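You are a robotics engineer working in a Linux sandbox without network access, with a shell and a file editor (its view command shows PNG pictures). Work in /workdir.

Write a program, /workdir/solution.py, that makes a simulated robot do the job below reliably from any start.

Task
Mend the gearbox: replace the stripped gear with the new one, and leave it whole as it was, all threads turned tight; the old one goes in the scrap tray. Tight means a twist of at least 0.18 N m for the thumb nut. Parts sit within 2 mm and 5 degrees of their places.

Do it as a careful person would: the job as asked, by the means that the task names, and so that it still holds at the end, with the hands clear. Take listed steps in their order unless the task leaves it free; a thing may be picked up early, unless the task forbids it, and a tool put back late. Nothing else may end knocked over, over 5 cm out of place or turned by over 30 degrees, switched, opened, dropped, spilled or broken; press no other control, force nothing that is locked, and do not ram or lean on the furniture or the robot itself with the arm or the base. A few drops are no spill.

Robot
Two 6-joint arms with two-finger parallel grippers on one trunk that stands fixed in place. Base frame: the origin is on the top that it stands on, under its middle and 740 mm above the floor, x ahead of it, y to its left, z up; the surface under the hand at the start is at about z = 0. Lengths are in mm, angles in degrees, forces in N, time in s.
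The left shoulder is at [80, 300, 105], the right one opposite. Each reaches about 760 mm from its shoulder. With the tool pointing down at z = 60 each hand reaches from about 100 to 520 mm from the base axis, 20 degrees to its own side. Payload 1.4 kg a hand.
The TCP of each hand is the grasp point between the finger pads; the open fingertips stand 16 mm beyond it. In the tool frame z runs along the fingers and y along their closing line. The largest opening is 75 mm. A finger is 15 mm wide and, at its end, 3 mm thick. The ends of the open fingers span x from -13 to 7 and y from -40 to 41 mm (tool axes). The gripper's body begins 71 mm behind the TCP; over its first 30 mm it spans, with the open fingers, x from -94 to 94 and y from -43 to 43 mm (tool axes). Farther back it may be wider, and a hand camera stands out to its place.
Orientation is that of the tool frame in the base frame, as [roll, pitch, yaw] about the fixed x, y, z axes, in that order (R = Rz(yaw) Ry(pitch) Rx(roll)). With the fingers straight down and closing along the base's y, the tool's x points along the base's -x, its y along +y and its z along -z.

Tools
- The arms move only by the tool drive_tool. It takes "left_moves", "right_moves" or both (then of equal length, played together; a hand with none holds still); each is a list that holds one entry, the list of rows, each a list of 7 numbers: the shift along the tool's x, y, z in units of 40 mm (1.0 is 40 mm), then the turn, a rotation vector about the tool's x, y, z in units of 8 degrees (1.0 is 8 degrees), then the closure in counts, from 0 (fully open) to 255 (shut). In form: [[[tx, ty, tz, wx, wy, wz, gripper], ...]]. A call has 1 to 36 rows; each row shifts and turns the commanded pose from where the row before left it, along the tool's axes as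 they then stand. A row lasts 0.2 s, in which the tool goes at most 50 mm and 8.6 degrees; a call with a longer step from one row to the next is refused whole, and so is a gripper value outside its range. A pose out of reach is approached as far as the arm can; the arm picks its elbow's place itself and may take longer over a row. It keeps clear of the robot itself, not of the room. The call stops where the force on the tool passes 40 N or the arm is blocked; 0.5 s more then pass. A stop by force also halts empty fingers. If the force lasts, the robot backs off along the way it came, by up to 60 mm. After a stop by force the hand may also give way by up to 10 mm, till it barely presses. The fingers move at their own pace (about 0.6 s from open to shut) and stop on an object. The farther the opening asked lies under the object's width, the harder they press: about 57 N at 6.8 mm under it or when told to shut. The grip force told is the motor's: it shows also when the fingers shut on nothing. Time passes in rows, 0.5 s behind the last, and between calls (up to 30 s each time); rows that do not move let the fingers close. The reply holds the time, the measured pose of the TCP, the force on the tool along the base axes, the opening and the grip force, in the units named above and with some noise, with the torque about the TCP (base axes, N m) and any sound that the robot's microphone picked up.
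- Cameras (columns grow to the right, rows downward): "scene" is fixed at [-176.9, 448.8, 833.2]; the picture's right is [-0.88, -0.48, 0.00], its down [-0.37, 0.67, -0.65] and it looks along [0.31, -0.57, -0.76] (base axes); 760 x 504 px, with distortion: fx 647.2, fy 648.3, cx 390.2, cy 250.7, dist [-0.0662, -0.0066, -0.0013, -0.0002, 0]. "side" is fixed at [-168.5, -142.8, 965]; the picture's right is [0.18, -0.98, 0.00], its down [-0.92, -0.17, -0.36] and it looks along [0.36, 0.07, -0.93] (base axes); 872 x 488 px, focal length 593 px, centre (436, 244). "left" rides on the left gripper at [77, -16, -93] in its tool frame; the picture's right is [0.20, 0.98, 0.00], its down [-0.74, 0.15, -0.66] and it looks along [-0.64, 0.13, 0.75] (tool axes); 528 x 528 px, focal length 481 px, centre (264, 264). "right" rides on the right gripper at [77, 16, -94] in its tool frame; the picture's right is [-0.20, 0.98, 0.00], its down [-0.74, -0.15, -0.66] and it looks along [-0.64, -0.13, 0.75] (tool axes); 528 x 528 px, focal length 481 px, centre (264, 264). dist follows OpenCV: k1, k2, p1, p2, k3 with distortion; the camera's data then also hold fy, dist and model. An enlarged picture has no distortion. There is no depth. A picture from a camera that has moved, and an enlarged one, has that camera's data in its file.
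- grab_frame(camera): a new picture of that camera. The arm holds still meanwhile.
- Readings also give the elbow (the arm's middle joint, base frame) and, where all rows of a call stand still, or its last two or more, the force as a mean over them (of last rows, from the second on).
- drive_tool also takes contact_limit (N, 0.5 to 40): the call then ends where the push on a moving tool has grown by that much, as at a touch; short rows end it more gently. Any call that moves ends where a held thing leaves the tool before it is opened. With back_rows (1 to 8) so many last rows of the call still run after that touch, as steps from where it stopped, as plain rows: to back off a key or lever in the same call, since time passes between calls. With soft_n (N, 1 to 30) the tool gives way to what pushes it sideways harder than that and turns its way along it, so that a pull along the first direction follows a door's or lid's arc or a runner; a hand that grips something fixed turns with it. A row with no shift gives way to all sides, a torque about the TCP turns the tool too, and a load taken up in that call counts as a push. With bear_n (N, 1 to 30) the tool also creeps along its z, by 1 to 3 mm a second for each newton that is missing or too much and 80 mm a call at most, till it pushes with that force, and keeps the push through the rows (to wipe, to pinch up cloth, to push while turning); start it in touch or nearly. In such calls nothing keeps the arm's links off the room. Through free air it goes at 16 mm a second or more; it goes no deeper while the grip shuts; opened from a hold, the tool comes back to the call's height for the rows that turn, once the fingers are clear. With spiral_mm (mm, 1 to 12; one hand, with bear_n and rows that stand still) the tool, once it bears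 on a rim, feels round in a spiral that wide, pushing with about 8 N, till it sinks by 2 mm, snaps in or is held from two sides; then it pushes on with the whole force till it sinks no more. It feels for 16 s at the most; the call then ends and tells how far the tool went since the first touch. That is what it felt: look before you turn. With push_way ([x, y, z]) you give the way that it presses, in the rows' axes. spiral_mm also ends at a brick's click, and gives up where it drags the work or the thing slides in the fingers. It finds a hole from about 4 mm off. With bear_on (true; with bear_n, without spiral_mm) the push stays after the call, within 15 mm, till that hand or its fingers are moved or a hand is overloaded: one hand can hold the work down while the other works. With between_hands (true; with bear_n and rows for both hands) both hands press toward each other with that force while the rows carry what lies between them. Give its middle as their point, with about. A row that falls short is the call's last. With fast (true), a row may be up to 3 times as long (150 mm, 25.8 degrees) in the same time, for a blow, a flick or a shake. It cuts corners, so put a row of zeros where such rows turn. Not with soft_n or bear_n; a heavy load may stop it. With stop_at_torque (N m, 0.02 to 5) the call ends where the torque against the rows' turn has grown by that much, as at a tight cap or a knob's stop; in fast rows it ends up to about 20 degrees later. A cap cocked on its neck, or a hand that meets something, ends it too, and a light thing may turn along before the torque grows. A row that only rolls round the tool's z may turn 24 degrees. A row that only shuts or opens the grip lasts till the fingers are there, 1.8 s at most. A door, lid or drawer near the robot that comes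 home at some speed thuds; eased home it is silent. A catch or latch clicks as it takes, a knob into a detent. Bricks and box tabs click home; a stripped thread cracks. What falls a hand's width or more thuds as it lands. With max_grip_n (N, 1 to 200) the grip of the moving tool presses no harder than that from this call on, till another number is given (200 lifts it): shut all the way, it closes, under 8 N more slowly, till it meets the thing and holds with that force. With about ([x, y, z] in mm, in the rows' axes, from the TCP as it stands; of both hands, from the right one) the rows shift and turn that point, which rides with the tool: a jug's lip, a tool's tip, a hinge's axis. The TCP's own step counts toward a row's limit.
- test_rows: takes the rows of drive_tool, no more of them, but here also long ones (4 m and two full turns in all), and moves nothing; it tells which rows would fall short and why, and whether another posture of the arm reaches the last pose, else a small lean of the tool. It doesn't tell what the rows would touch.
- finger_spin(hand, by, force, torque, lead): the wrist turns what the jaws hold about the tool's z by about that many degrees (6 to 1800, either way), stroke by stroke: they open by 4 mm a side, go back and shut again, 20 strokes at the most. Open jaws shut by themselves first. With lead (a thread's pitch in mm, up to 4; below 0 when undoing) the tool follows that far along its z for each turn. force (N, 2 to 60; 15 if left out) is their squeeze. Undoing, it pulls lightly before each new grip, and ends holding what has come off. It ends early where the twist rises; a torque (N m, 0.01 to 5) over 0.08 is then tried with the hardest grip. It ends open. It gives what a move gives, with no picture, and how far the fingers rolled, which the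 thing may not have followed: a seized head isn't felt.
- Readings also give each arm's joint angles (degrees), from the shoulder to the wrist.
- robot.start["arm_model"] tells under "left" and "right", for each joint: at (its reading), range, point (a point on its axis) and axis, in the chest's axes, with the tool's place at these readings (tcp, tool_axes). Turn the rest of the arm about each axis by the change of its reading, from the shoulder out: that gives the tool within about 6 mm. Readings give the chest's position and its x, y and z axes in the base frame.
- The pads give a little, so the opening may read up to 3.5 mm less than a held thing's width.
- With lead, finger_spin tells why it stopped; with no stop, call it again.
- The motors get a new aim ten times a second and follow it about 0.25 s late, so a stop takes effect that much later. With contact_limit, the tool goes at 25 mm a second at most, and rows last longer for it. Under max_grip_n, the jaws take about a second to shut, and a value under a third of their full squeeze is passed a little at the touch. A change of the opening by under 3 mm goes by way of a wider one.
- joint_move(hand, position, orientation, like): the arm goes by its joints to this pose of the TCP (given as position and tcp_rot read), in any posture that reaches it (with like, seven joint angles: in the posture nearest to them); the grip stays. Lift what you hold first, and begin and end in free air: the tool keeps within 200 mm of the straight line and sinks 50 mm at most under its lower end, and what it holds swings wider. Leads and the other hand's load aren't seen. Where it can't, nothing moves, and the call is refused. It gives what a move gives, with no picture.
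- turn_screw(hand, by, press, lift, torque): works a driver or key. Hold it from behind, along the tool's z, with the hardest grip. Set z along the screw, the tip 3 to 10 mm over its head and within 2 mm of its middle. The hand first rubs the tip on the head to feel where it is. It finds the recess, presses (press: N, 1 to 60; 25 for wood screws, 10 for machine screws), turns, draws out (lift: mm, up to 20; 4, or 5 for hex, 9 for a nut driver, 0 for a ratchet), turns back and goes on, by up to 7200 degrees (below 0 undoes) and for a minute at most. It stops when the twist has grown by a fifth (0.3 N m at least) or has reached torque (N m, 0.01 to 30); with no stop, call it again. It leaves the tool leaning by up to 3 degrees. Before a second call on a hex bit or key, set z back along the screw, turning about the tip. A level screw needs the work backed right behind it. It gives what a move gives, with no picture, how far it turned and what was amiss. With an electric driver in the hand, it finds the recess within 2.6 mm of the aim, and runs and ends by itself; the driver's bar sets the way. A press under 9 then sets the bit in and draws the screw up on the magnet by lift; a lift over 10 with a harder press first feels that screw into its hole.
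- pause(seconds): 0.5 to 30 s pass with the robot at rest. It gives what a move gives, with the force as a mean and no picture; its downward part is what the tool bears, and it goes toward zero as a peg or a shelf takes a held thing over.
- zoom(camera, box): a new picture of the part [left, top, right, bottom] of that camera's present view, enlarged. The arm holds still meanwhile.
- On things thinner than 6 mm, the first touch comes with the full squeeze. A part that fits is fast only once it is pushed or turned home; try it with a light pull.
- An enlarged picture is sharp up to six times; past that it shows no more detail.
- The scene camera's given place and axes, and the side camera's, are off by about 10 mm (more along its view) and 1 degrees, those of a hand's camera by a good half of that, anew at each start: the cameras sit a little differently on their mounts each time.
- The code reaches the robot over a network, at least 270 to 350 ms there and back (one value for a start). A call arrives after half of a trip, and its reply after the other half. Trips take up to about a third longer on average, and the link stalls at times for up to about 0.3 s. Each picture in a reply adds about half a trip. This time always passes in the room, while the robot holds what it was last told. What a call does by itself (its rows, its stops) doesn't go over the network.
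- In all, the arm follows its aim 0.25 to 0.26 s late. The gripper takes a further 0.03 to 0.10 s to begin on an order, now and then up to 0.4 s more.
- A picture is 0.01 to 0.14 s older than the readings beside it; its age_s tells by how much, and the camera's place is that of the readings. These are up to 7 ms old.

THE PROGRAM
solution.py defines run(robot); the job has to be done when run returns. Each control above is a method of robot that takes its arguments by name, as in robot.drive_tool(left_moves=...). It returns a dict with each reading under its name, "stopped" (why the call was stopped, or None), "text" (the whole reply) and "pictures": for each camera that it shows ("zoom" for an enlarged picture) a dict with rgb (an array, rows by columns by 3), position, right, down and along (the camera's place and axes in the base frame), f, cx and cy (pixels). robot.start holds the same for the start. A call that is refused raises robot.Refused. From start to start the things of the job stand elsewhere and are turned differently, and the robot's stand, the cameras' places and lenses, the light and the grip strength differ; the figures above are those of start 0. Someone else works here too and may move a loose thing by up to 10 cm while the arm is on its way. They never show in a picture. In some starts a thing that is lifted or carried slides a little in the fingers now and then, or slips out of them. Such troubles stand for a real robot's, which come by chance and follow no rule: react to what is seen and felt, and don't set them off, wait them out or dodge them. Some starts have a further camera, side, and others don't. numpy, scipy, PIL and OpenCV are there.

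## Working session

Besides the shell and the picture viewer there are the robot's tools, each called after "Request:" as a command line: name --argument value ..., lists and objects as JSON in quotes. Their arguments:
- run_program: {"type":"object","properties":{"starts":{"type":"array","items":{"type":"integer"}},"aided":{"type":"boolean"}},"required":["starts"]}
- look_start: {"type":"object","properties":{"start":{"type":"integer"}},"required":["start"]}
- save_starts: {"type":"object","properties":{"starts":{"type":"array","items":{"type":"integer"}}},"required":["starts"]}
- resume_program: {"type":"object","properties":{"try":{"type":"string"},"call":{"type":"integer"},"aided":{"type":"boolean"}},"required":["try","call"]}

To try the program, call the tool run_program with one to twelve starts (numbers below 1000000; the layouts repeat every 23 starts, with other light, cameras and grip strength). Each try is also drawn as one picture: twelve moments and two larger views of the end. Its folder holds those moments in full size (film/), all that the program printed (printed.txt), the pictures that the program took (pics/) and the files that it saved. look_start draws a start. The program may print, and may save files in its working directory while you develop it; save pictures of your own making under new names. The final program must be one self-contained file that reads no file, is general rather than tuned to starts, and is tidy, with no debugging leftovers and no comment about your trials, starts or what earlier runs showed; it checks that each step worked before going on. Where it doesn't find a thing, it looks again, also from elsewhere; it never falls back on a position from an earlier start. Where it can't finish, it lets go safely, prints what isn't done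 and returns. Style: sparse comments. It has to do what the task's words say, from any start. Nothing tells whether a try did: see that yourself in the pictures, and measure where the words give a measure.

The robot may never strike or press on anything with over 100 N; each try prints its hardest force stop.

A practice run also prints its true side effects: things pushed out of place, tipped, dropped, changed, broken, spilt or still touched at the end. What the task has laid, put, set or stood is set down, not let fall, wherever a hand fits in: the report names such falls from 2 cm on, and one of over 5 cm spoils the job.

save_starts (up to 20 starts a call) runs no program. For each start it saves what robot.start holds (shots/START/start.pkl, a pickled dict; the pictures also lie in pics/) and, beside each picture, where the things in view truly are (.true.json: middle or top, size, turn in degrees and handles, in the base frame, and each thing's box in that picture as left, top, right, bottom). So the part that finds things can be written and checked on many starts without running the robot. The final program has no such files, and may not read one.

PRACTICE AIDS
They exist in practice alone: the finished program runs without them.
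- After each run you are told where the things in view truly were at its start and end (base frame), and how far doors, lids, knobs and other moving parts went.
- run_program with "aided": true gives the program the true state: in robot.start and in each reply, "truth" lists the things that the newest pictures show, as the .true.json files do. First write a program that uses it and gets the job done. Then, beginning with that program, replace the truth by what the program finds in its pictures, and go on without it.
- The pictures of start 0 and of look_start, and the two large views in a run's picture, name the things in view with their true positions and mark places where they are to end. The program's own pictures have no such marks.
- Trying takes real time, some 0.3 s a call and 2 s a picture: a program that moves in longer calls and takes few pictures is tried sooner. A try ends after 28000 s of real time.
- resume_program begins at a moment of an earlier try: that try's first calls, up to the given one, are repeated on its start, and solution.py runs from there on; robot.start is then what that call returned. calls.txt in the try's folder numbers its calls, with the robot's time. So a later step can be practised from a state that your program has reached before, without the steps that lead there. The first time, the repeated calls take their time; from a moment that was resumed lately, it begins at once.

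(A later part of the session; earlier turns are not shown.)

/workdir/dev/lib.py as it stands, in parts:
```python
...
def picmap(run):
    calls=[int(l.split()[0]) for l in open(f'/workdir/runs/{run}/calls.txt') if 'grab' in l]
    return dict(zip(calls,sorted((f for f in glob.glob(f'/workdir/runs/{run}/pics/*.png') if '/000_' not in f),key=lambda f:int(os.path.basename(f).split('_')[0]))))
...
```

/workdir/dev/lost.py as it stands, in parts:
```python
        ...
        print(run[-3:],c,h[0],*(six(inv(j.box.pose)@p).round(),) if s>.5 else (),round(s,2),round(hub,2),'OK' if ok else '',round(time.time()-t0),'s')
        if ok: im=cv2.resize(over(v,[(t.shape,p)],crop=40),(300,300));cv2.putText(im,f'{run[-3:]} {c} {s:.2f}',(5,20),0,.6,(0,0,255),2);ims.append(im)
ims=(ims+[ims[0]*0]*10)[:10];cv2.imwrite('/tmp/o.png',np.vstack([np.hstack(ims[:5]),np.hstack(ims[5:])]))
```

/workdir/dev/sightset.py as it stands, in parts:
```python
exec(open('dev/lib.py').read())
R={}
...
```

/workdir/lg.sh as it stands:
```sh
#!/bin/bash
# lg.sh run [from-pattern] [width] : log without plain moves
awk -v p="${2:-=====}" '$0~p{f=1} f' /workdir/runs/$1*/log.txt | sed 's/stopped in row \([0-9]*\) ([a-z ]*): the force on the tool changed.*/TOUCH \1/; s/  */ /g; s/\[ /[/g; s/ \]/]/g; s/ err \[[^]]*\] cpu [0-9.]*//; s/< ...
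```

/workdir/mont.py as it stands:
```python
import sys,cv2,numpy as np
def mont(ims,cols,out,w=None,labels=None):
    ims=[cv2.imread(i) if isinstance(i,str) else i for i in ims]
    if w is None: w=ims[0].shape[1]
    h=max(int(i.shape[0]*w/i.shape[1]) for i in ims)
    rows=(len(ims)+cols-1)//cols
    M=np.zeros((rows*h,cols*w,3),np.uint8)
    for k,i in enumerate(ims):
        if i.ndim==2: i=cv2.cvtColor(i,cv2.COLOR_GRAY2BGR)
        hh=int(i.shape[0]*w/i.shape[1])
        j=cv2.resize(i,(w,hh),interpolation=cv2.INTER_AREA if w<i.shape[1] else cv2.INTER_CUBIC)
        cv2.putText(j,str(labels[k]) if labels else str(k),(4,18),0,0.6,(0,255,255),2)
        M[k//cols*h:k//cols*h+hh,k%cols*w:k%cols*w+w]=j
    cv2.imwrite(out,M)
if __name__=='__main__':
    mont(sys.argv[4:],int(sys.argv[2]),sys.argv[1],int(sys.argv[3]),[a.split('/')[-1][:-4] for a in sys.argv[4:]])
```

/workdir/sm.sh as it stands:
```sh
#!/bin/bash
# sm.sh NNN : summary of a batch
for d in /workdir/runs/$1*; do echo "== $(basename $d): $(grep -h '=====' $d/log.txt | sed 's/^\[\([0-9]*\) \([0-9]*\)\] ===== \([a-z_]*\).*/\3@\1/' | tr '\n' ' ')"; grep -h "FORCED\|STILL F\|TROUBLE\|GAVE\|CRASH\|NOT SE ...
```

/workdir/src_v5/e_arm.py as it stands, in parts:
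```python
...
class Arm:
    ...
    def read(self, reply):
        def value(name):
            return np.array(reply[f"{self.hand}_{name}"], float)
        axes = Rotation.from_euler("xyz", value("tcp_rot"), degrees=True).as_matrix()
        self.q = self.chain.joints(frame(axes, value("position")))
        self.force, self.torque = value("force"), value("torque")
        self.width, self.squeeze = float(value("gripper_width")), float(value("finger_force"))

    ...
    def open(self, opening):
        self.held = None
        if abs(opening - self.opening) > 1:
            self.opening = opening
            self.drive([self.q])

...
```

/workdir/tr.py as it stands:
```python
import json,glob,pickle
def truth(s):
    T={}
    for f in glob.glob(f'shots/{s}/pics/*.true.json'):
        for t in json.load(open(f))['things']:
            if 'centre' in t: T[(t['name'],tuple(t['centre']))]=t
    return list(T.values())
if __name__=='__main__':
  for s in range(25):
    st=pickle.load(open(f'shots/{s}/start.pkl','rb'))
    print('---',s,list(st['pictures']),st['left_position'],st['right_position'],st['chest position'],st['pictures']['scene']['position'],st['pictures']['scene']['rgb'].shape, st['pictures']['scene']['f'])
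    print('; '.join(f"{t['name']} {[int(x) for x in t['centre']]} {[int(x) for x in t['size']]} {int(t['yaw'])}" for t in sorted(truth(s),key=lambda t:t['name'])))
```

```bash
cd /workdir && ./sm.sh 032 22
```

```text
== 032_start416: survey@0 remove_nut@22 remove_cover@143 scrap_old_gear@184 fit_new_gear@249 fit_cover@287 fit_nut@353 check_box@477 check_tray@483 clear_hands@488 end@488 
[116 189] FORCED thumb nut remove_nut 1 10 [ 24.7  22.6 113.5]
[118 194] TROUBLE Slipped the thumb nut slipped out of the fingers drive<follow<travel<approach<go
[157 244] FORCED cover remove_cover 1 7 [-21.9 -44.2 107.2]
[159 248] TROUBLE Slipped the cover slipped out of the fingers drive<follow<travel<approach<go
[209 311] FORCED stripped gear scrap_old_gear 2 10 [-17.9 -65.2  97.4]
[211 316] TROUBLE Slipped the stripped gear slipped out of the fingers drive<follow<travel<approach<go
[225 336] TROUBLE Moved the stripped gear was not where it had been pick_up<fetch<put_in_tray<scrap_old_gear
[302 423] FORCED cover fit_cover 3 10 [-99.6 -94.2  79.5]
[304 428] TROUBLE Slipped the cover slipped out of the fingers drive<follow<travel<approach<go
   T0.15 T0.2 T0.253 T0.287 T0.39 
== 032_start419: survey@0 remove_nut@22 remove_cover@195 scrap_old_gear@216 fit_new_gear@245 fit_cover@298 fit_nut@332 check_box@550 check_tray@556 clear_hands@561 end@561 
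[209 299] FORCED cover remove_cover 3 8 [ 47.6 -84.   93.2]
[211 304] TROUBLE Slipped the cover slipped out of the fingers drive<follow<travel<approach<go
[265 377] FORCED new gear fit_new_gear 8 24 [-250.7 -112.5   83.5]
[267 384] TROUBLE Slipped the new gear slipped out of the fingers drive<follow<travel<approach<go
[345 493] FORCED thumb nut fit_nut 20 27 [-111.5  -74.1   69. ]
[347 503] TROUBLE Slipped the thumb nut slipped out of the fingers drive<follow<travel<approach<go
   W64.2 W80.5 W80.7 W80.6 T0.103 T0.11 T0.243 T0.31 
== 032_start423: survey@0 remove_nut@22 remove_cover@114 scrap_old_gear@337 fit_new_gear@443 fit_cover@503 
[129 213] FORCED cover remove_cover 2 13 [ 44.4  61.4 109.7]
[131 218] TROUBLE Slipped the cover slipped out of the fingers drive<follow<travel<approach<go
[136 224] look r cover NOT SEEN 0.61
[140 241] look r cover NOT SEEN 0.66
[144 252] look r cover NOT SEEN 0.47
[148 267] look r cover NOT SEEN 0.45
[152 280] look r cover NOT SEEN 0.41
[156 295] look r cover NOT SEEN 0.6
[162 312] look r cover NOT SEEN 0.54
[166 328] look r cover NOT SEEN 0.62
[170 346] look r cover NOT SEEN 0.6
[174 361] look r cover NOT SEEN 0.43
[178 375] look r cover NOT SEEN 0.54
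[184 390] look r cover NOT SEEN 0.67
[188 404] look r cover NOT SEEN 0.43
[192 419] look r cover NOT SEEN 0.24
[196 431] look r cover NOT SEEN 0.49
[200 442] look r cover NOT SEEN 0.75
[204 456] look r cover NOT SEEN 0.6
[210 472] look r cover NOT SEEN 0.68
[217 493] look l cover NOT SEEN 0.62
[221 508] look l cover NOT SEEN 0.58
   W80.2 
== 032_start429: survey@0 remove_nut@22 remove_cover@121 scrap_old_gear@141 fit_new_gear@172 fit_cover@215 fit_nut@285 
[114 193] FORCED thumb nut remove_nut 24 27 [-86.8 424.8  47.5]
[116 203] TROUBLE Slipped the thumb nut slipped out of the fingers drive<follow<travel<approach<go
[230 354] FORCED cover fit_cover 7 9 [ 11.3 -22.3 102.5]
[232 360] TROUBLE Slipped the cover slipped out of the fingers drive<follow<travel<approach<go
[241 368] look l cover NOT SEEN 0.68
[245 380] look l cover NOT SEEN 0.47
[249 392] look l cover NOT SEEN 0.58
[356 591] TROUBLE Trouble the thumb nut does not take the thread start_nut<fit_nut
[412 688] TROUBLE Trouble the thumb nut does not take the thread start_nut<fit_nut
[469 787] TROUBLE Trouble the thumb nut does not take the thread start_nut<fit_nut
[525 884] TROUBLE Trouble the thumb nut does not take the thread start_nut<fit_nut
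[579 979] TROUBLE Trouble the thumb nut does not take the thread start_nut<fit_nut
[632 1073] TROUBLE Trouble the thumb nut does not take the thread start_nut<fit_nut
[692 1175] TROUBLE Trouble the thumb nut does not take the thread start_nut<fit_nut
[747 1271] TROUBLE Trouble the thumb nut does not take the thread start_nut<fit_nut
[747 1271] TROUBLE Trouble the thumb nut does not take the thread attempt
[747 1271] GAVE UP the thumb nut does not take the thread
   W91.2 W87.2 W87.2 W87.6 W87.4 W87.1 W87.4 W87.5 W87.5 W87.4 W87.2 W87.3 W87.1 W87.2 W87.8 W87.6 W87.2 W87.7 W87.6 W87.6 W88.0 W87.3 W87.6 W87.3 W88.0 
== 032_start460: survey@0 remove_nut@22 remove_cover@122 scrap_old_gear@142 fit_new_gear@203 fit_cover@246 fit_nut@276 check_box@397 check_tray@403 clear_hands@408 end@408 
[184 292] TROUBLE Moved the stripped gear was not where it had been pick_up<fetch<put_in_tray<scrap_old_gear
   W64.9 W79.9 T0.153 T0.21 T0.257 T0.317 
== 032_start463: survey@0 remove_nut@22 remove_cover@166 scrap_old_gear@196 
[122 191] FORCED thumb nut remove_nut 1 6 [ 29.6 -35.  107.1]
[124 196] TROUBLE Slipped the thumb nut slipped out of the fingers drive<follow<travel<approach<go
[130 201] look l thumb nut NOT SEEN 0.29
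[134 209] look l thumb nut NOT SEEN 0.1
[138 217] look l thumb nut NOT SEEN 0.1
[142 225] look l thumb nut NOT SEEN 0.57
[149 240] look r thumb nut NOT SEEN 0.65
[157 260] look l thumb nut NOT SEEN 0.33
[220 356] FORCED stripped gear scrap_old_gear 16 24 [-151.4  167.4   64.3]
[222 364] TROUBLE Slipped the stripped gear slipped out of the fingers drive<follow<travel<approach<go
[232 383] look l stripped gear NOT SEEN 0.38
[237 395] TROUBLE Moved the stripped gear was not where it had been pick_up<fetch<put_in_tray<scrap_old_gear
[242 411] look l stripped gear NOT SEEN 0.42
[247 428] TROUBLE Moved the stripped gear was not where it had been pick_up<fetch<put_in_tray<scrap_old_gear
[252 444] look l stripped gear NOT SEEN 0.71
[257 460] TROUBLE Moved the stripped gear was not where it had been pick_up<fetch<put_in_tray<scrap_old_gear
[265 484] TROUBLE Moved the stripped gear was not where it had been pick_up<fetch<put_in_tray<scrap_old_gear
[269 497] look l stripped gear NOT SEEN 0.73
[274 507] look l stripped gear NOT SEEN 0.76
[278 516] look l stripped gear NOT SEEN 0.31
[282 523] look l stripped gear NOT SEEN 0.66
[286 530] look l stripped gear NOT SEEN 0.76
   
== 032_start467: survey@0 remove_nut@22 remove_cover@125 scrap_old_gear@146 fit_new_gear@203 fit_cover@265 fit_nut@312 check_box@462 check_tray@468 clear_hands@473 end@473 
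[118 197] FORCED thumb nut remove_nut 18 36 [ 100.  -226.6   98. ]
[119 204]    r travel<approach<go 20 p [ 235.5 -359.5  120. ] F [-0.1  0.2 -0.5] Tz 0.01 w 36.7 0.1 heard: thud
[120 206] TROUBLE Slipped the thumb nut slipped out of the fingers drive<follow<travel<approach<go
[173 282] FORCED stripped gear scrap_old_gear 6 9 [-101.1   98.    44.6]
[175 287] TROUBLE Slipped the stripped gear slipped out of the fingers drive<follow<travel<approach<go
[228 352] FORCED new gear fit_new_gear 8 20 [  13.8 -129.3   63.7]
[230 359] TROUBLE Slipped the new gear slipped out of the fingers drive<follow<travel<approach<go
[279 418] FORCED cover fit_cover 7 21 [ 110.8 -246.7   45.9]
[281 425] TROUBLE Slipped the cover slipped out of the fingers drive<follow<travel<approach<go
[317 468] TROUBLE Moved the thumb nut was not where it had been pick_up<fetch<fit_nut
[329 478] FORCED thumb nut fit_nut 2 16 [  64.4 -179.2   64.5]
[331 483] TROUBLE Slipped the thumb nut slipped out of the fingers drive<follow<travel<approach<go
   W78.7 T0.103 T0.19 T0.237 T0.273 
== 032_start471: survey@0 remove_nut@22 remove_cover@132 scrap_old_gear@151 fit_new_gear@179 
[197 306] TROUBLE Moved the new gear was not where it had been pick_up<fetch<fit<fit_new_gear
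[209 316] FORCED new gear fit_new_gear 9 11 [ 20.4  18.1 106.1]
[211 323] TROUBLE Slipped the new gear slipped out of the fingers drive<follow<travel<approach<go
[221 340] TROUBLE OutOfReach the left hand finds no way there approach<go<pick_up<fetch<fit<fit_new_gear
[225 346] TROUBLE OutOfReach the right hand finds no way there approach<go<pick_up<fetch<fit<fit_new_gear
[225 346] TROUBLE OutOfReach no hand gets to the new gear fetch<fit<fit_new_gear
[225 346] TROUBLE OutOfReach the left hand finds no way there approach<go<pick_up<fetch<fit<fit_new_gear
[225 346] TROUBLE OutOfReach the right hand finds no way there approach<go<pick_up<fetch<fit<fit_new_gear
[225 346] TROUBLE OutOfReach no hand gets to the new gear fetch<fit<fit_new_gear
[225 346] TROUBLE OutOfReach the left hand finds no way there approach<go<pick_up<fetch<fit<fit_new_gear
[225 346] TROUBLE OutOfReach the right hand finds no way there approach<go<pick_up<fetch<fit<fit_new_gear
[225 346] TROUBLE OutOfReach no hand gets to the new gear fetch<fit<fit_new_gear
[225 346] TROUBLE OutOfReach the left hand finds no way there approach<go<pick_up<fetch<fit<fit_new_gear
[225 346] TROUBLE OutOfReach the right hand finds no way there approach<go<pick_up<fetch<fit<fit_new_gear
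[225 346] TROUBLE OutOfReach no hand gets to the new gear fetch<fit<fit_new_gear
[225 346] TROUBLE OutOfReach the left hand finds no way there approach<go<pick_up<fetch<fit<fit_new_gear
[225 346] TROUBLE OutOfReach the right hand finds no way there approach<go<pick_up<fetch<fit<fit_new_gear
[225 346] TROUBLE OutOfReach no hand gets to the new gear fetch<fit<fit_new_gear
[225 346] TROUBLE OutOfReach the left hand finds no way there approach<go<pick_up<fetch<fit<fit_new_gear
[225 346] TROUBLE OutOfReach the right hand finds no way there approach<go<pick_up<fetch<fit<fit_new_gear
[225 346] TROUBLE OutOfReach no hand gets to the new gear fetch<fit<fit_new_gear
[225 346] TROUBLE OutOfReach the left hand finds no way there approach<go<pick_up<fetch<fit<fit_new_gear
   
```

```bash
cd /workdir && ./lg.sh 032_start429 "^.(276|277|278|279|280) " 190 | head -130
```

```text
[276 439] l settle<line_up 1 p [127.3 122.9 119.8] F [-0.6 -0.2 -1.] Tz -0.01 w 24.7 56.4
[276 439] settled [-0.6 0.4 -0. 0. -0.2 0.]
[277 439] grip cover [-0.5 0.2 -21.9 -0.2 0. 89.1]
[277 439] look l gearbox [134.4 124. 0.1 0. -0.1 -10.8] 0.88 sits [-0.8 0.1 96.2 0.2 0.1 -0.2]
[278 441] l feel<lower<slide_on 11 contact_limit=4.5 p [127.1 124.4 115.] F [-0.1 0.2 -0.2] Tz 0.02 w 24.7 56.9 TOUCH 4
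[279 441] grip cover [-0.3 0.2 -22. -0.2 0.1 89.1]
[279 441] look l gearbox [134. 123.4 -0.2 0. 0. -10.8] 0.9 sits [-1.3 1.4 91.2 0.4 -0.2 -0.2]
[280 446] l wriggle<lower<slide_on 17 bear_n=3 p [128.2 122.6 107.8] F [-0.3 -0.1 -0.1] Tz 0.01 w 24.7 57.1
[280 446] WRIGGLE 91.2 1.5 [0.9 -1. 84.4 0.1 -0. -0.2]
[281 449] l feel<lower<slide_on 7 contact_limit=4.5 p [127.5 122.5 91.6] F [0.4 -0.4 0.6] Tz -0.03 w 24.7 57.2 TOUCH 7
[282 449] grip cover [-0.5 0.2 -21.9 -0.1 0.3 89.]
[282 449] look l gearbox [133.8 123.5 -0. 0. -0. -10.8] 0.89 sits [0.2 0.1 68. 0.2 0.1 0.1]
[283 451] l open<slide_on<fit<fit_cover 1 p [128.9 122.4 92.] F [0. -0.5 2.7] Tz 0.02 w 39.8 0.2
[284 452] l slide_on<fit<fit_cover 2 p [125.8 125.1 117.7] F [0.5 -1.3 0.4] Tz -0.03 w 39.8 0.0
[285 452] look l gearbox [133.9 123.8 -0. -0. 0.1 -10.9] 0.84
[285 452] seat cover [-0.2 0.1 68. -0. -0.1 0.1] 0.84
[285 452] ===== fit_nut call 285 real 677
[286 454] l open<pick_up<fetch<fit_nut 1 p [125.9 125. 118.] F [0.5 -0.5 -0.4] Tz 0.02 w 51.7 0.0
[286 454] ranked l 439 [0.1 0.1 0.2 0.2] [-70. 10. 110. 60. 88. 63.] cpu 0.6
[287 454] route z 138 135 156 152 149 145 167 163 159 156 153 124 121 118 114 111 108 105 77 52 worst 0.0 cpu 1.4
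[289 464] l travel<approach<go 31 p [198.1 554.6 57.5] F [-1. 0.1 0.6] Tz 0.0 w 51.7 0.1
[290 464] not there thumb nut [140.7 597. -134.1 6.4 -3.8 -86.8] 0.75
[290 464] not there thumb nut [140.5 597.2 -134.4 6.4 -4.1 -54.5] 0.77
[290 464] not there thumb nut [140.5 597.1 -134.4 6.5 -4. -5.1] 0.75
[290 464] look l thumb nut [202.4 548.7 -4.7 5. -3.9 -123.1] 0.75
[291 472] l settle<pick_up 2 p [204.7 549.8 34.1] F [0. -1.8 -0.3] Tz 0.0 w 51.7 0.0
[292 473] l settle<pick_up 1 p [206.1 552.5 33.3] F [-0.6 -0.6 -1.7] Tz -0.02 w 51.7 0.0
[292 473] settled [-0.5 -0.5 0.7 -0. 0.2 -0.3]
[293 473] look l thumb nut [203.9 548.2 -4.5 1.7 -1.8 -123.1] 0.61
[294 480] l settle<pick_up 2 p [205.4 550.1 20.8] F [0.3 1.3 1.1] Tz -0.01 w 51.7 0.1
[295 481] l settle<pick_up 1 p [205.4 550.1 20.5] F [-0.6 1.5 6.4] Tz -0.06 w 51.7 0.1
[296 482] l settle<pick_up 1 p [205.6 550.2 20.4] F [-1. -1.6 5.8] Tz -0.02 w 51.7 0.1
[296 482] settled [0.3 1.6 -0.7 -0.4 0.4 0.1]
[297 484] l shut<pick_up<fetch<fit_nut 2 p [204.2 548. 20.1] F [-0.7 0.7 5.8] Tz 0.0 w 29.9 57.6
[298 485] l pick_up<fetch<fit_nut 2 p [204. 555.6 38.5] F [0.1 -0.4 -1.] Tz 0.01 w 29.9 56.8
[299 485] grip thumb nut [1. -0.1 -22.3 -4.6 2.3 110.2]
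[299 485] ranked l 45 [0.3 0.3 0.4 0.4] [71. -5. 109. 80. 91. -3.] cpu 0.2
[300 485] route z 63 67 71 75 80 84 89 93 98 103 108 113 118 124 104 110 116 122 128 worst 0.4 cpu 1.6
[302 495] l travel<approach<go 29 p [122.7 121.8 133.8] F [0.5 0.1 -0.5] Tz 0.02 w 29.9 57.1
[303 495] grip thumb nut [0.6 0.3 -22.2 -2.6 0. 110.3]
[303 495] look l gearbox [134.2 125.1 0. 0.1 0. -11.1] 0.86 sits [-5.1 -1. 109.8 -1.6 -2.1 41.1]
[304 500] l settle<line_up 13 p [136.7 118.9 121.4] F [0.2 0.5 0.6] Tz 0.01 w 29.9 56.8
[305 501] l settle<line_up 1 p [133.8 119.3 121.3] F [0.8 0.5 -0.3] Tz -0.03 w 29.9 57.4
[305 501] settled [0.1 -0.2 -0.2 0.1 -0.1 -0.2]
[306 501] grip thumb nut [0.4 0.1 -21.8 -3.4 0.7 110.3]
[306 501] look l gearbox [133.8 124.1 -0.7 -0.1 0.1 -11.1] 0.87 sits [0.9 0.1 96.8 -0.7 0.7 116.3]
[307 502] l settle<line_up 1 p [132.9 118.9 119.9] F [0.1 1.9 -0.6] Tz 0.02 w 29.9 57.5
[307 502] settled [0.2 0. -0.3 0.1 0. -0.]
[308 502] grip thumb nut [0.4 0. -21.8 -3.2 1.3 110.3]
[308 502] look l gearbox [133.8 124.4 -0.6 -0.1 0.1 -11.1] 0.88 sits [0.4 -0.4 95.3 -0. 0.8 115.9]
[309 504] l settle<line_up 1 p [132.2 118.4 119.3] F [0.8 0.1 -0.7] Tz 0.02 w 29.9 57.3
[310 505] l settle<line_up 1 p [132.7 118.8 119.3] F [-0.9 1. 0.2] Tz 0.01 w 29.9 57.1
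[310 505] settled [0.2 -0.3 0.1 0. -0.1 0.1]
[311 508] l feel<start_nut<fit_nut 7 contact_limit=3.0 p [132.6 119.6 112.] F [-0.5 0. -0.6] Tz -0.01 w 29.9 57.2 TOUCH 7
[312 512] l turn_nut<start_nut<fit_nut<attempt 15 fast=False bear_n=3 p [127.4 127.4 111.] F [0.8 1.3 2.8] Tz -0.02 w 29.9 56.9
[313 514] l feel<comes_off<start_nut 6 contact_limit=5.0 p [127.7 126.5 116.9] F [0.5 0.8 -0.3] Tz 0.01 w 29.9 56.5
[314 514] grip thumb nut [0.7 -0.4 -22.1 -3.6 3.9 110.2]
[314 514] look l gearbox [133.4 123.6 0.6 0.1 -0. -10.9] 0.87 sits [0. 3.1 93.2 2.2 -0.2 15.9]
[315 519] l settle<line_up 17 p [133.5 116.1 121.6] F [0.1 -0.5 -0.1] Tz 0.0 w 29.9 56.4
[316 520] l settle<line_up 1 p [132.5 117.2 121.6] F [0.5 -0.2 -0.1] Tz -0.02 w 29.9 57.1
[316 520] settled [0.3 -0.3 -0.7 0.1 -0. -0.1]
[317 520] grip thumb nut [0.4 0.2 -21.8 -2.8 -0.1 110.3]
[317 520] look l gearbox [133.3 124.9 -0.4 -0.1 -0.1 -11.] 0.87 sits [0.1 -1.4 97.2 1.3 -3.6 116.3]
[318 522] l settle<line_up 1 p [131.9 120.9 119.2] F [0.7 -0.8 -0.1] Tz 0.0 w 29.9 56.8
[319 523] l settle<line_up 1 p [132.4 120.1 119.6] F [-0.9 0.9 -0.3] Tz -0.03 w 29.9 57.1
[319 523] settled [0.2 0.2 -0. 0.1 -0.1 0.2]
[320 523] grip thumb nut [0.8 -0.3 -22. -4.4 3. 110.2]
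[320 523] look l gearbox [133.8 124.3 -0.3 -0. 0.2 -10.7] 0.87 sits [-0.7 0.2 95.1 -1.8 2.8 115.6]
[321 524] l settle<line_up 1 p [134.2 118. 119.1] F [-0.1 0.3 -1.8] Tz 0.03 w 29.9 57.1
[322 526] l settle<line_up 1 p [133. 118.1 119.4] F [0. -0.6 -0.9] Tz -0.01 w 29.9 56.9
[323 527] l settle<line_up 1 p [133.8 118.3 119.8] F [0.3 0.5 -0.7] Tz 0.0 w 29.9 57.1
[323 527] settled [0.1 -0.3 -0.2 0.1 -0. -0.2]
[324 529] l feel<start_nut<fit_nut 7 contact_limit=3.0 p [134.5 118.7 111.8] F [-0.8 1.6 0.2] Tz 0.03 w 29.9 56.5 TOUCH 7
[325 533] l wriggle<start_nut<fit_nut 17 bear_n=3 p [133.2 118.9 111.8] F [0.7 0.1 2.8] Tz 0.03 w 29.9 56.7
[325 533] WRIGGLE 87.2 1.6 [-0.7 0.2 87.2 0. -0.1 115.7]
[326 537] l turn_nut<start_nut<fit_nut<attempt 15 fast=False bear_n=3 p [127.6 125. 110.9] F [-0.4 -0.6 4.2] Tz 0.01 w 29.9 57.2
[327 539] l feel<comes_off<start_nut 6 contact_limit=5.0 p [126.9 125.3 116.8] F [0.3 0.7 -0.6] Tz 0.01 w 29.9 57.2
[328 539] grip thumb nut [0.3 -0.4 -21.9 -2.7 3.7 110.1]
[328 539] look l gearbox [133.1 124.1 0.9 0.1 -0. -10.8] 0.86 sits [-0. 2.3 93.5 0.4 -2.1 16.4]
[329 544] l settle<line_up 17 p [134.4 116.4 122.2] F [1.2 -0.9 0.5] Tz 0.0 w 29.9 56.7
[330 545] l settle<line_up 1 p [132.3 118.4 120.8] F [0.5 -1. 0.1] Tz 0.0 w 29.9 57.2
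[331 546] l settle<line_up 1 p [132.8 118.6 120.7] F [-0.3 1. -0.4] Tz 0.04 w 29.9 57.1
[331 546] settled [0.2 0.5 0.2 0.1 -0.1 -0.1]
[332 546] grip thumb nut [0.6 -0.1 -21.9 -3.8 1.6 110.2]
[332 546] look l gearbox [133.3 125.1 -0.3 -0. -0.2 -10.7] 0.86 sits [-0.2 -0.4 96.6 -0.8 -1.8 115.8]
[333 548] l settle<line_up 1 p [133.3 119.3 119.4] F [0.3 0.4 -0.1] Tz 0.05 w 29.9 56.9
[333 548] settled [0.3 -0.1 0.3 -0.2 0.4 -0.1]
[334 548] grip thumb nut [0.8 0.1 -22.1 -3.7 1.1 110.2]
[334 548] look l gearbox [133.2 124.6 -0.3 0. 0. -10.7] 0.87 sits [0.1 0.3 94.9 0.5 -0.8 115.9]
[335 550] l settle<line_up 1 p [132.8 119.1 119.4] F [0.3 -0.2 1.2] Tz 0.01 w 29.9 57.0
[336 551] l settle<line_up 1 p [134. 118.8 120.5] F [-0.8 -1. 0.] Tz -0.01 w 29.9 56.6
[337 552] l settle<line_up 1 p [133.7 119.5 120.2] F [-0.1 -1.3 1.2] Tz -0.01 w 29.9 56.6
[337 552] settled [-0.3 0.2 -0.3 0.1 0.3 0.2]
[338 555] l feel<start_nut<fit_nut 7 contact_limit=3.0 p [132.9 120.3 112.1] F [-0.1 0.8 0.2] Tz -0.01 w 29.9 56.5 TOUCH 7
[339 559] l wriggle<start_nut<fit_nut 17 bear_n=3 p [132.4 119.9 111.9] F [0.3 -0.9 3.7] Tz 0.0 w 29.9 56.8
[339 559] WRIGGLE 87.2 2.2 [-1. 0.4 87. 0.2 -0.1 115.4]
[340 563] l turn_nut<start_nut<fit_nut<attempt 15 fast=False bear_n=3 p [127.1 126.7 111.2] F [0.5 -0.9 2.7] Tz 0.01 w 29.9 56.6
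[341 565] l feel<comes_off<start_nut 6 contact_limit=5.0 p [127.2 125.6 118.1] F [0.5 0.7 -1.2] Tz 0.02 w 29.9 57.0
[342 565] grip thumb nut [0.6 -0.1 -22.1 -2.8 2.3 110.2]
[342 565] look l gearbox [133. 124.2 0.6 0.1 0. -10.8] 0.87 sits [0.3 2. 94.6 0.1 -1.4 16.]
[343 570] l settle<line_up 17 p [133. 118. 120.2] F [0.1 -0.9 0.6] Tz 0.01 w 29.9 57.1
[344 571] l settle<line_up 1 p [133.1 118.4 120.7] F [-0.3 0.5 -0.3] Tz -0.02 w 29.9 56.3
[344 571] settled [-0.1 -0.3 0.2 -0. -0. -0.1]
[345 571] grip thumb nut [0.4 -0.2 -21.7 -3.5 1.9 110.2]
[345 571] look l gearbox [133.5 125.1 -0.3 -0. -0.1 -10.6] 0.87 sits [-0.2 -1. 96.5 -0.5 -0.1 115.7]
[346 573] l settle<line_up 1 p [133.4 119.8 119.9] F [0.5 -0.5 -0.1] Tz 0.01 w 29.9 57.0
[347 574] l settle<line_up 1 p [133.4 119.8 119.9] F [-0.2 -0.3 -0.3] Tz -0.03 w 29.9 57.3
[348 575] l settle<line_up 1 p [134.4 119.7 119.6] F [-0.7 0.2 -0.4] Tz 0.04 w 29.9 56.5
[348 575] settled [-0.4 0.3 -0.2 -0.1 0.1 -0.1]
[349 575] grip thumb nut [0.7 -0.2 -21.9 -4.3 2.5 110.2]
[349 575] look l gearbox [133.1 125. -0.3 0. 0. -10.6] 0.87 sits [0.8 0.5 95.3 -0.8 0.3 115.8]
[350 577] l settle<line_up 1 p [133.8 118.7 118.6] F [-0.4 0.1 -0.8] Tz -0.02 w 29.9 57.0
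[351 578] l settle<line_up 1 p [134. 119. 119.] F [-0.3 -1.2 -0.7] Tz -0.01 w 29.9 57.0
[352 579] l settle<line_up 1 p [133. 119.3 119.6] F [0.2 0.2 0.1] Tz 0.0 w 29.9 57.2
[352 579] settled [0.7 -0.3 -0.2 -0.3 -0. -0.]
[353 581] l feel<start_nut<fit_nut 7 contact_limit=3.0 p [133.4 120.8 112.] F [0.4 -0.5 0.] Tz 0.0 w 29.8 56.4 TOUCH 7
[354 585] l wriggle<start_nut<fit_nut 17 bear_n=3 p [132.4 119.3 111.6] F [2.7 -0.8 5.9] Tz -0.05 w 29.8 56.9
[354 585] WRIGGLE 87.6 2.8 [-1.2 -0.4 87.2 0.2 -0. 115.]
[355 589] l turn_nut<start_nut<fit_nut<attempt 15 fast=False bear_n=3 p [127.5 124.6 110.9] F [-0.3 -0.2 3.] Tz -0.02 w 29.8 56.5
[356 591] l feel<comes_off<start_nut 6 contact_limit=5.0 p [127.1 125.4 117.1] F [0. 0.6 -0.8] Tz 0.03 w 29.8 56.4
[356 591] TROUBLE Trouble the thumb nut does not take the thread start_nut<fit_nut<attempt
[357 592] l feel<draw_up<back_off 1 contact_limit=9.0 p [126.1 124.9 121.] F [-1.1 0.6 0.] Tz 0.04 w 29.8 57.2
[358 592] grip thumb nut [0.6 0.1 -22.2 -2.8 1.3 110.2]
[358 592] ranked l 45 [0.3 0.3 0.3 0.4] [70. -6. 110. 79. 90. -4.] cpu 0.2
[359 592] route z 124 128 worst 0.4 cpu 0.1
[361 596] l travel<approach<go 4 p [127.9 123.3 129.7] F [-0.2 0.6 -0.5] Tz -0.02 w 29.8 56.4
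[362 596] grip thumb nut [0.4 -0. -22. -2.4 1.4 110.2]
[362 596] look l gearbox [133.3 124.7 0.3 0.2 0.1 -10.6] 0.87 sits [-0.6 1.1 105.8 0.5 -0.7 40.2]
[363 600] l settle<line_up 13 p [133.7 118.2 121.2] F [0.9 -0.7 -0.4] Tz -0.01 w 29.8 56.9
[364 601] l settle<line_up 1 p [133.8 119.8 120.3] F [0.7 -0.5 -1.] Tz 0.0 w 29.8 56.9
```

View /workdir/runs/032_start429/film.png

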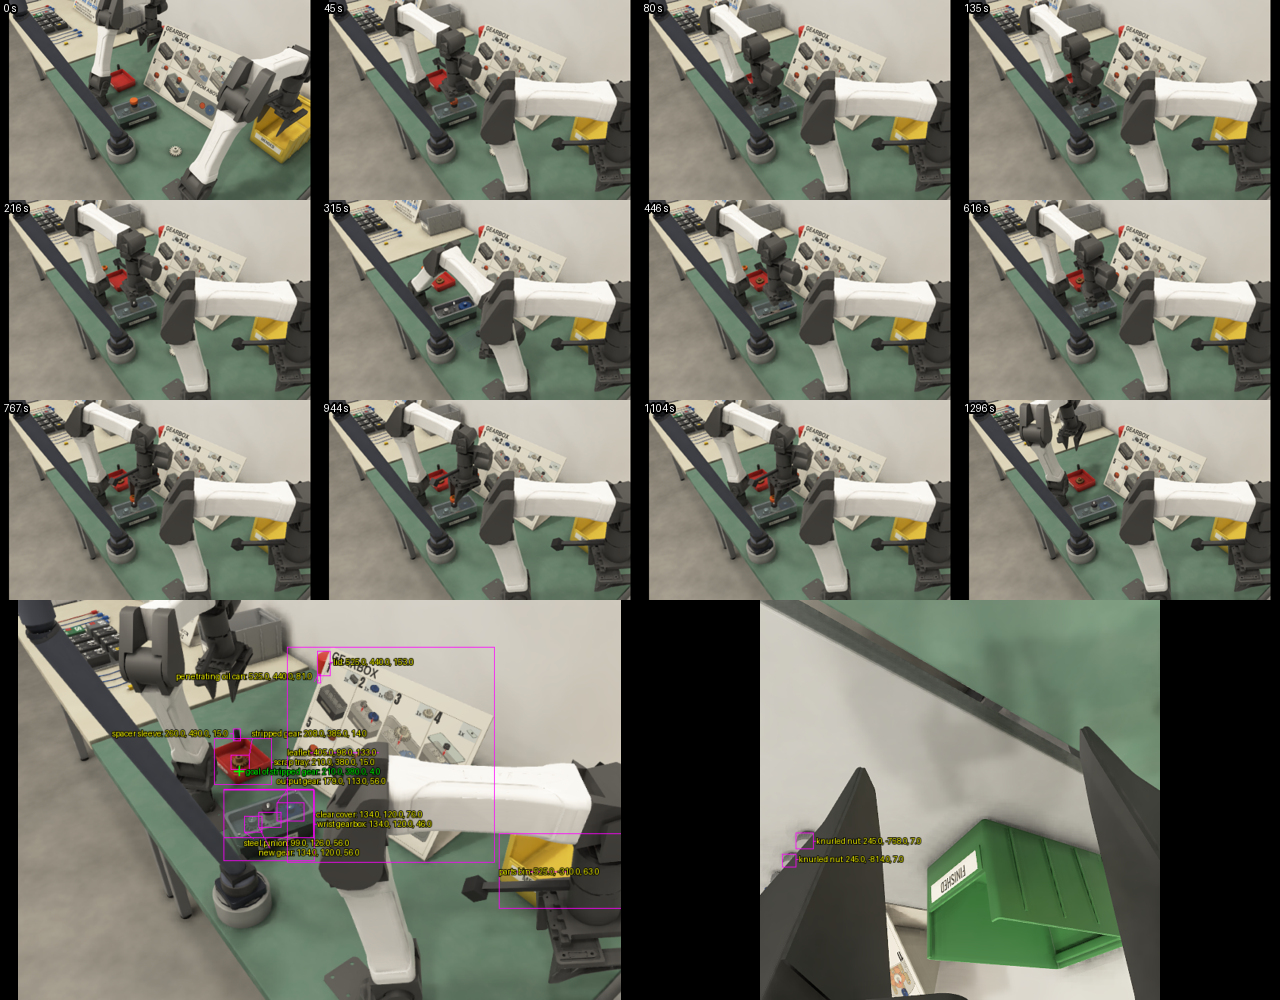

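```bash
cd /workdir && cat dev/lib.py && cat > /tmp/m.py <<'E'
exec(open('dev/lib.py').read())
def tile(items,out='/tmp/o.png',n=4,s=400):
    ims=[]
    for run,c in items:
        pm=picmap(run); im=cv2.imread(pm[c] if pm[c].endswith('png') else pm[c]+'.png'); im=cv2.resize(im,(s,s)); cv2.putText(im,f'{run[-3:]} {c}',(5,20),0,.6,(0,0,255),2); ims.append(im)
    while len(ims)%n: ims.append(ims[0]*0)
    cv2.imwrite(out,np.vstack([np.hstack(ims[i:i+n]) for i in range(0,len(ims),n)]))
tile(eval(sys.argv[1]),n=int(sys.argv[2]) if len(sys.argv)>2 else 4,s=int(sys.argv[3]) if len(sys.argv)>3 else 400)
E
cp /tmp/m.py dev/tile.py; grep -h "look\|not " runs/032_start429/log.txt | sed 's/ err .*//' | grep -i nut | head; grep -h "look\|not " runs/032_start463/log.txt | sed 's/ err .*//' | sed -n '/^.22[0-9] /,$p' | head -60
```

```text
import glob,sys,json,pickle,time,os
sys.path.insert(0,'/workdir')
for _f in sorted(glob.glob('/workdir/src/[a-y]_*.py')): exec(compile(open(_f).read(),_f,'exec'))
from mont import mont
from tr import truth
np.set_printoptions(precision=2,suppress=True,linewidth=200)
def loadpic(f):
    p={k:np.array(v) if isinstance(v,list) else v for k,v in json.load(open(f[:-4]+'.json')).items()};p['rgb']=cv2.imread(f)[...,::-1].copy();return p
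def start(s): return pickle.load(open(f'/workdir/shots/{s}/start.pkl','rb'))
def tool(r,h): return frame(Rotation.from_euler('xyz',r[h+'_tcp_rot'],degrees=True).as_matrix(),r[h+'_position'])
def MOUNT(h):
    s=1 if h=='right' else -1
    return camera_pose(dict(position=[77.45,16*s,-92.9],right=[-.2028*s,.9792,0],down=[-.7385,-.1529*s,-.6567],along=[-.643,-.1332*s,.7542]))
def over(view,items,k=2,crop=None):
    im=cv2.resize(view.rgb[...,::-1],None,fx=k,fy=k,interpolation=cv2.INTER_CUBIC);U=[]
    for shape,pose in items:
        e=visible_edges(view,shape,pose)
        for u in (view.project(put(pose,e[:,:3]))+.5)*k-.5:
            U.append(u);cv2.circle(im,(int(round(u[0]*8)),int(round(u[1]*8))),7,(255,0,255),-1,cv2.LINE_AA,3)
    if crop and U:
        U=np.array(U);c=(U.min(0)+U.max(0))/2;r=int((U.max(0)-U.min(0)).max()+2*crop);im=cv2.getRectSubPix(im,(r,r),tuple(c))
    return im
def bundle(views,poses,priors,slack,make,g,gs,iters=(4,3,3,3,3,3)):
    "joint fit of geometry g and poses; make(g,i) gives the shape"
    g=np.array(g,float);g0=g.copy();n=len(g)
    for reach in iters:
        H=np.diag(1/np.square(gs*np.ones(n)));b=-H@(g-g0);keep=[];sc=[]
        for i,v in enumerate(views):
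            sh=make(g,i);eye=put(inv(poses[i]),v.pose[:3,3]);E=sh.edges(eye);ok=v.sees(put(poses[i],E[:,:3]),[(sh,poses[i])]);E=E[ok]
            px,nr=drawn(v,E,poses[i]);off,sure=edge_peaks(v,px,nr,reach,sh.faint)
            w=sure*np.exp(-.5*(off/(reach*.35))**2);w/=w.sum(1,keepdims=True)+.15;W=w.sum(1);r=w@off;sc.append(W.mean())
            Jp=np.array([((v.project(put(poses[i]@untwist(e),E[:,:3]))-px)*nr).sum(1) for e in 1e-3*np.eye(6)]).T*1e3
            Jg=np.array([((v.project(put(poses[i],make(g+e,i).edges(eye)[ok,:3]))-px)*nr).sum(1) for e in 1e-6*np.eye(n)]).T*1e6
            S=np.diag(1/np.square(slack,dtype=float));A=(Jp.T*W)@Jp+S;B=(Jp.T*W)@Jg;a=Jp.T@r-S@twist(inv(priors[i])@poses[i])
            H+=(Jg.T*W)@Jg-B.T@inv(A)@B;b+=Jg.T@r-B.T@inv(A)@a;keep.append((A,B,a))
        dg=inv(H)@b;g+=dg
        for i,(A,B,a) in enumerate(keep): poses[i]=poses[i]@untwist(inv(A)@(a-B@dg))
    return g,np.sqrt(np.diag(inv(H))),np.array(sc)
class _U(pickle.Unpickler):
    def persistent_load(s, n): return globals()[n]
def state(run,name):
    j=_U(open(f'/workdir/runs/{run}/state_{name}.pkl','rb')).load()[0]
    for k, v in Room(j.arms, j.room.things).__dict__.items(): j.room.__dict__.setdefault(k, v)
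    for t in j.room.things: t.__dict__.setdefault('fallen',False)
    return j
def mapim(job,marks=(),k=4):
    r=job.room;r.to_clutter(np.zeros((1,3)));H=(r.field<0).sum(2)*10;im=cv2.applyColorMap(np.clip(H*255/300,0,255).astype(np.uint8),cv2.COLORMAP_JET);im[H==0]=(90,90,90);im[r.heights==0]=(60,90,60)
    im=cv2.resize(im[::-1,::-1],None,fx=k,fy=k,interpolation=cv2.INTER_NEAREST)
    px=lambda p:(int((r.CELLS[1]-.5-(p[1]-r.CORNER[1])/10)*k),int((r.CELLS[0]-.5-(p[0]-r.CORNER[0])/10)*k))
    for a in job.arms: cv2.circle(im,px(a.chain.foot),4,(255,255,255),-1);cv2.circle(im,px(a.chain.foot),39*k,(200,200,200),1)
    for pose,(a,b,_),c in [(t.pose,t.shape.blocks[0],(255,255,255)) for t in r.things if t.pose is not None]+[(p,s,(255,0,255)) for p,s in marks]:
        cv2.polylines(im,[np.array([px(p) for p in put(pose,[(a,b,0),(a,-b,0),(-a,-b,0),(-a,b,0)])])],True,c,1)
    return im
def picmap(run):
    calls=[int(l.split()[0]) for l in open(f'/workdir/runs/{run}/calls.txt') if 'grab' in l]
    return dict(zip(calls,sorted((f for f in glob.glob(f'/workdir/runs/{run}/pics/*.png') if '/000_' not in f),key=lambda f:int(os.path.basename(f).split('_')[0]))))
def armview(arm,f,width):
    p=loadpic(f);arm.q=arm.chain.joints(camera_pose(p)@inv(arm.given_mount))
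    return View(p,arm.pose@arm.mount,[(Fingers(width),arm.pose)])
def nums(s): return np.array(re.findall(r'-?\d+\.?\d*',s),float)
def six(p): return np.r_[p[:3,3],np.degrees(p[:2,2]),yaw_of(p)]
[121 207]    not there thumb nut [ 105.8  552.    -5.6    1.5    2.  -123.2] 0.17
[121 207] look l thumb nut [ 201.   546.8   -3.3    1.2   -2.7 -123.1] 0.7
[290 464]    not there thumb nut [ 140.7  597.  -134.1    6.4   -3.8  -86.8] 0.75
[290 464]    not there thumb nut [ 140.5  597.2 -134.4    6.4   -4.1  -54.5] 0.77
[290 464]    not there thumb nut [ 140.5  597.1 -134.4    6.5   -4.    -5.1] 0.75
[290 464] look l thumb nut [ 202.4  548.7   -4.7    5.    -3.9 -123.1] 0.75
[293 473] look l thumb nut [ 203.9  548.2   -4.5    1.7   -1.8 -123.1] 0.61
[356 591] TROUBLE Trouble the thumb nut does not take the thread start_nut<fit_nut<attempt<run<<module><_run_code
[412 688] TROUBLE Trouble the thumb nut does not take the thread start_nut<fit_nut<attempt<run<<module><_run_code
[469 787] TROUBLE Trouble the thumb nut does not take the thread start_nut<fit_nut<attempt<run<<module><_run_code
[227 370]    not there stripped gear [211.8 312.5  -6.5   3.3  -2.3  86.2] 0.27
[227 370]    not there stripped gear [209.7 316.8   6.3  -2.1   4.3   7.3] 0.29
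[227 370] look l stripped gear [213.6 310.7   6.8   4.   52.8  70.3] 0.7
[232 383]    not there stripped gear [215.  304.5  16.7   9.3  51.5  76.3] 0.38
[232 383]    not there stripped gear [197.8 320.1  -6.   -4.9  -2.1  19.7] 0.26
[232 383]    not there stripped gear [ 134.5  429.2 -176.3   18.2  -28.4 -119.5] 0.26
[232 383]    not there stripped gear [ 145.4  420.3 -169.4   -4.2  -18.9  -26.5] 0.23
[232 383]    not there stripped gear [ 133.6  430.8 -178.9   18.5  -28.  -164.5] 0.26
[232 383]    not there stripped gear [166.1 380.5 -54.7 -54.1  -5.3 -29.1] 0.42
[232 383]    not there stripped gear [164.6 383.6 -58.4 -54.3  -5.  -40. ] 0.4
[232 383]    not there stripped gear [ 140.7  397.4 -108.2  -51.9    3.3  -27. ] 0.64
[232 383]    not there stripped gear [ 191.7  423.8 -116.3  -12.2   49.1  -55.7] 0.39
[232 383]    not there stripped gear [ 214.5  383.2 -115.8  -56.     6.2  -30.7] 0.48
[232 383]    not there stripped gear [ 190.5  427.3 -119.5   -9.7   47.9  -80.1] 0.38
[232 383]    not there stripped gear [ 176.2  364.9  -98.5   56.7    4.3 -119.7] 0.38
[232 383] look l stripped gear NOT SEEN 0.38
[237 395]    not there stripped gear [211.3 307.6  14.3   6.3  51.4  64.9] 0.54
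[237 395]    not there stripped gear [198.6 317.4  -7.6   0.8   1.3   9.4] 0.3
[237 395] look l stripped gear [199.4 316.5  18.2   1.3 -54.3  56.5] 0.66
[237 395] TROUBLE Moved the stripped gear was not where it had been pick_up<fetch<put_in_tray<scrap_old_gear<attempt<run
[242 411]    not there stripped gear [202.5 313.5  21.2   0.7 -54.3  58.1] 0.5
[242 411]    not there stripped gear [205.5 298.5   0.6  -4.   -0.2   9.3] 0.27
[242 411]    not there stripped gear [ 209.1  312.6   37.2    1.2   57.3 -121. ] 0.72
[242 411]    not real stripped gear [ 233.6  286.2 -125.6   54.2    8.8  172.9] 0.66 0.29
[242 411]    not there stripped gear [216.1 321.3 -59.1  16.9 -54.1 126.4] 0.58
[242 411]    not there stripped gear [216.6 321.3 -60.8  16.8 -54.1 128.9] 0.58
[242 411]    not there stripped gear [202.5 313.5  21.3   0.7 -54.3 125.7] 0.5
[242 411]    not there stripped gear [216.6 321.2 -60.6  16.8 -54.1 128.8] 0.58
[242 411]    not there stripped gear [202.5 313.5  21.2   0.6 -54.3 125.6] 0.5
[242 411]    not real stripped gear [ 232.2  286.5 -121.2   54.2    8.8  173.5] 0.65 0.3
[242 411]    not real stripped gear [ 248.5  287.9 -117.3  -54.3   -6.     4.3] 0.68 0.44
[242 411]    not there stripped gear [348.8 186.4  65.1 -37.8 -38.5 124.6] 0.67
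[242 411]    not there stripped gear [224.  328.5   1.3  -1.3 -57.3 126.9] 0.83
[242 411]    not there stripped gear [350.7 191.2  87.3 -37.8 -38.2 130. ] 0.42
[242 411] look l stripped gear NOT SEEN 0.42
[247 428]    not real stripped gear [221.1 329.2 -39.5   1.4  53.  -76.5] 0.67 0.69
[247 428]    not real stripped gear [ 221.3  328.8  -38.6    1.1   53.1 -104.1] 0.66 0.71
[247 428] look l stripped gear [199.5 317.   18.5   1.2 -54.3  56.5] 0.66
[247 428] TROUBLE Moved the stripped gear was not where it had been pick_up<fetch<put_in_tray<scrap_old_gear<attempt<run
[252 444]    not there stripped gear [196.  327.    4.1   2.6 -56.6  58.4] 0.52
[252 444]    not there stripped gear [208.6 311.1  -5.3  -0.7   5.5  -1. ] 0.27
[252 444]    not there stripped gear [201.5 314.2  20.6   0.7 -54.4 125.8] 0.5
[252 444]    not there stripped gear [ 208.1  282.9 -157.7   55.    14.   175.4] 0.54
[252 444]    not there stripped gear [201.5 314.3  20.6   0.7 -54.4 125.6] 0.5
[252 444]    not there stripped gear [ 211.4  301.6 -143.8   56.9   -5.7 -168.8] 0.48
[252 444]    not there stripped gear [ 229.8  284.5 -146.4  -55.8    9.8    9. ] 0.53
[252 444]    not there stripped gear [201.7 314.2  20.2   0.5 -54.4 104.5] 0.49
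[252 444]    not there stripped gear [251.1 289.1 -95.5 -55.3  -4.8  27.7] 0.52
[252 444]    not there stripped gear [198.2 318.1 -68.7  18.1 -54.  133.1] 0.54
[252 444]    not there stripped gear [208.  328.3  34.6  -7.1 -56.8 109.3] 0.59
[252 444]    not there stripped gear [222.8 325.7 -19.1  -8.7 -56.6 133.5] 0.59
[252 444]    not there stripped gear [218.1 329.3  13.6  -1.4 -57.2 112.9] 0.83
[252 444]    not real stripped gear [ 244.8  289.8 -136.4   55.3    4.6 -176.8] 0.71 0.39
[252 444] look l stripped gear NOT SEEN 0.71
[257 460]    not real stripped gear [219.8 329.2 -38.4   1.8  52.8 -61.9] 0.68 0.66
[257 460]    not real stripped gear [220.1 328.2 -36.2   1.8  52.8 -59.9] 0.68 0.68
[257 460]    not real stripped gear [220.3 327.7 -35.    1.8  52.8 -75.4] 0.67 0.66
[257 460] look l stripped gear [199.6 316.8  18.3   1.3 -54.3  56.5] 0.67
[257 460] TROUBLE Moved the stripped gear was not where it had been pick_up<fetch<put_in_tray<scrap_old_gear<attempt<run
[262 476]    not real stripped gear [213.2 317.7   5.8  -0.7 -53.9  62.7] 0.71 0.47
```

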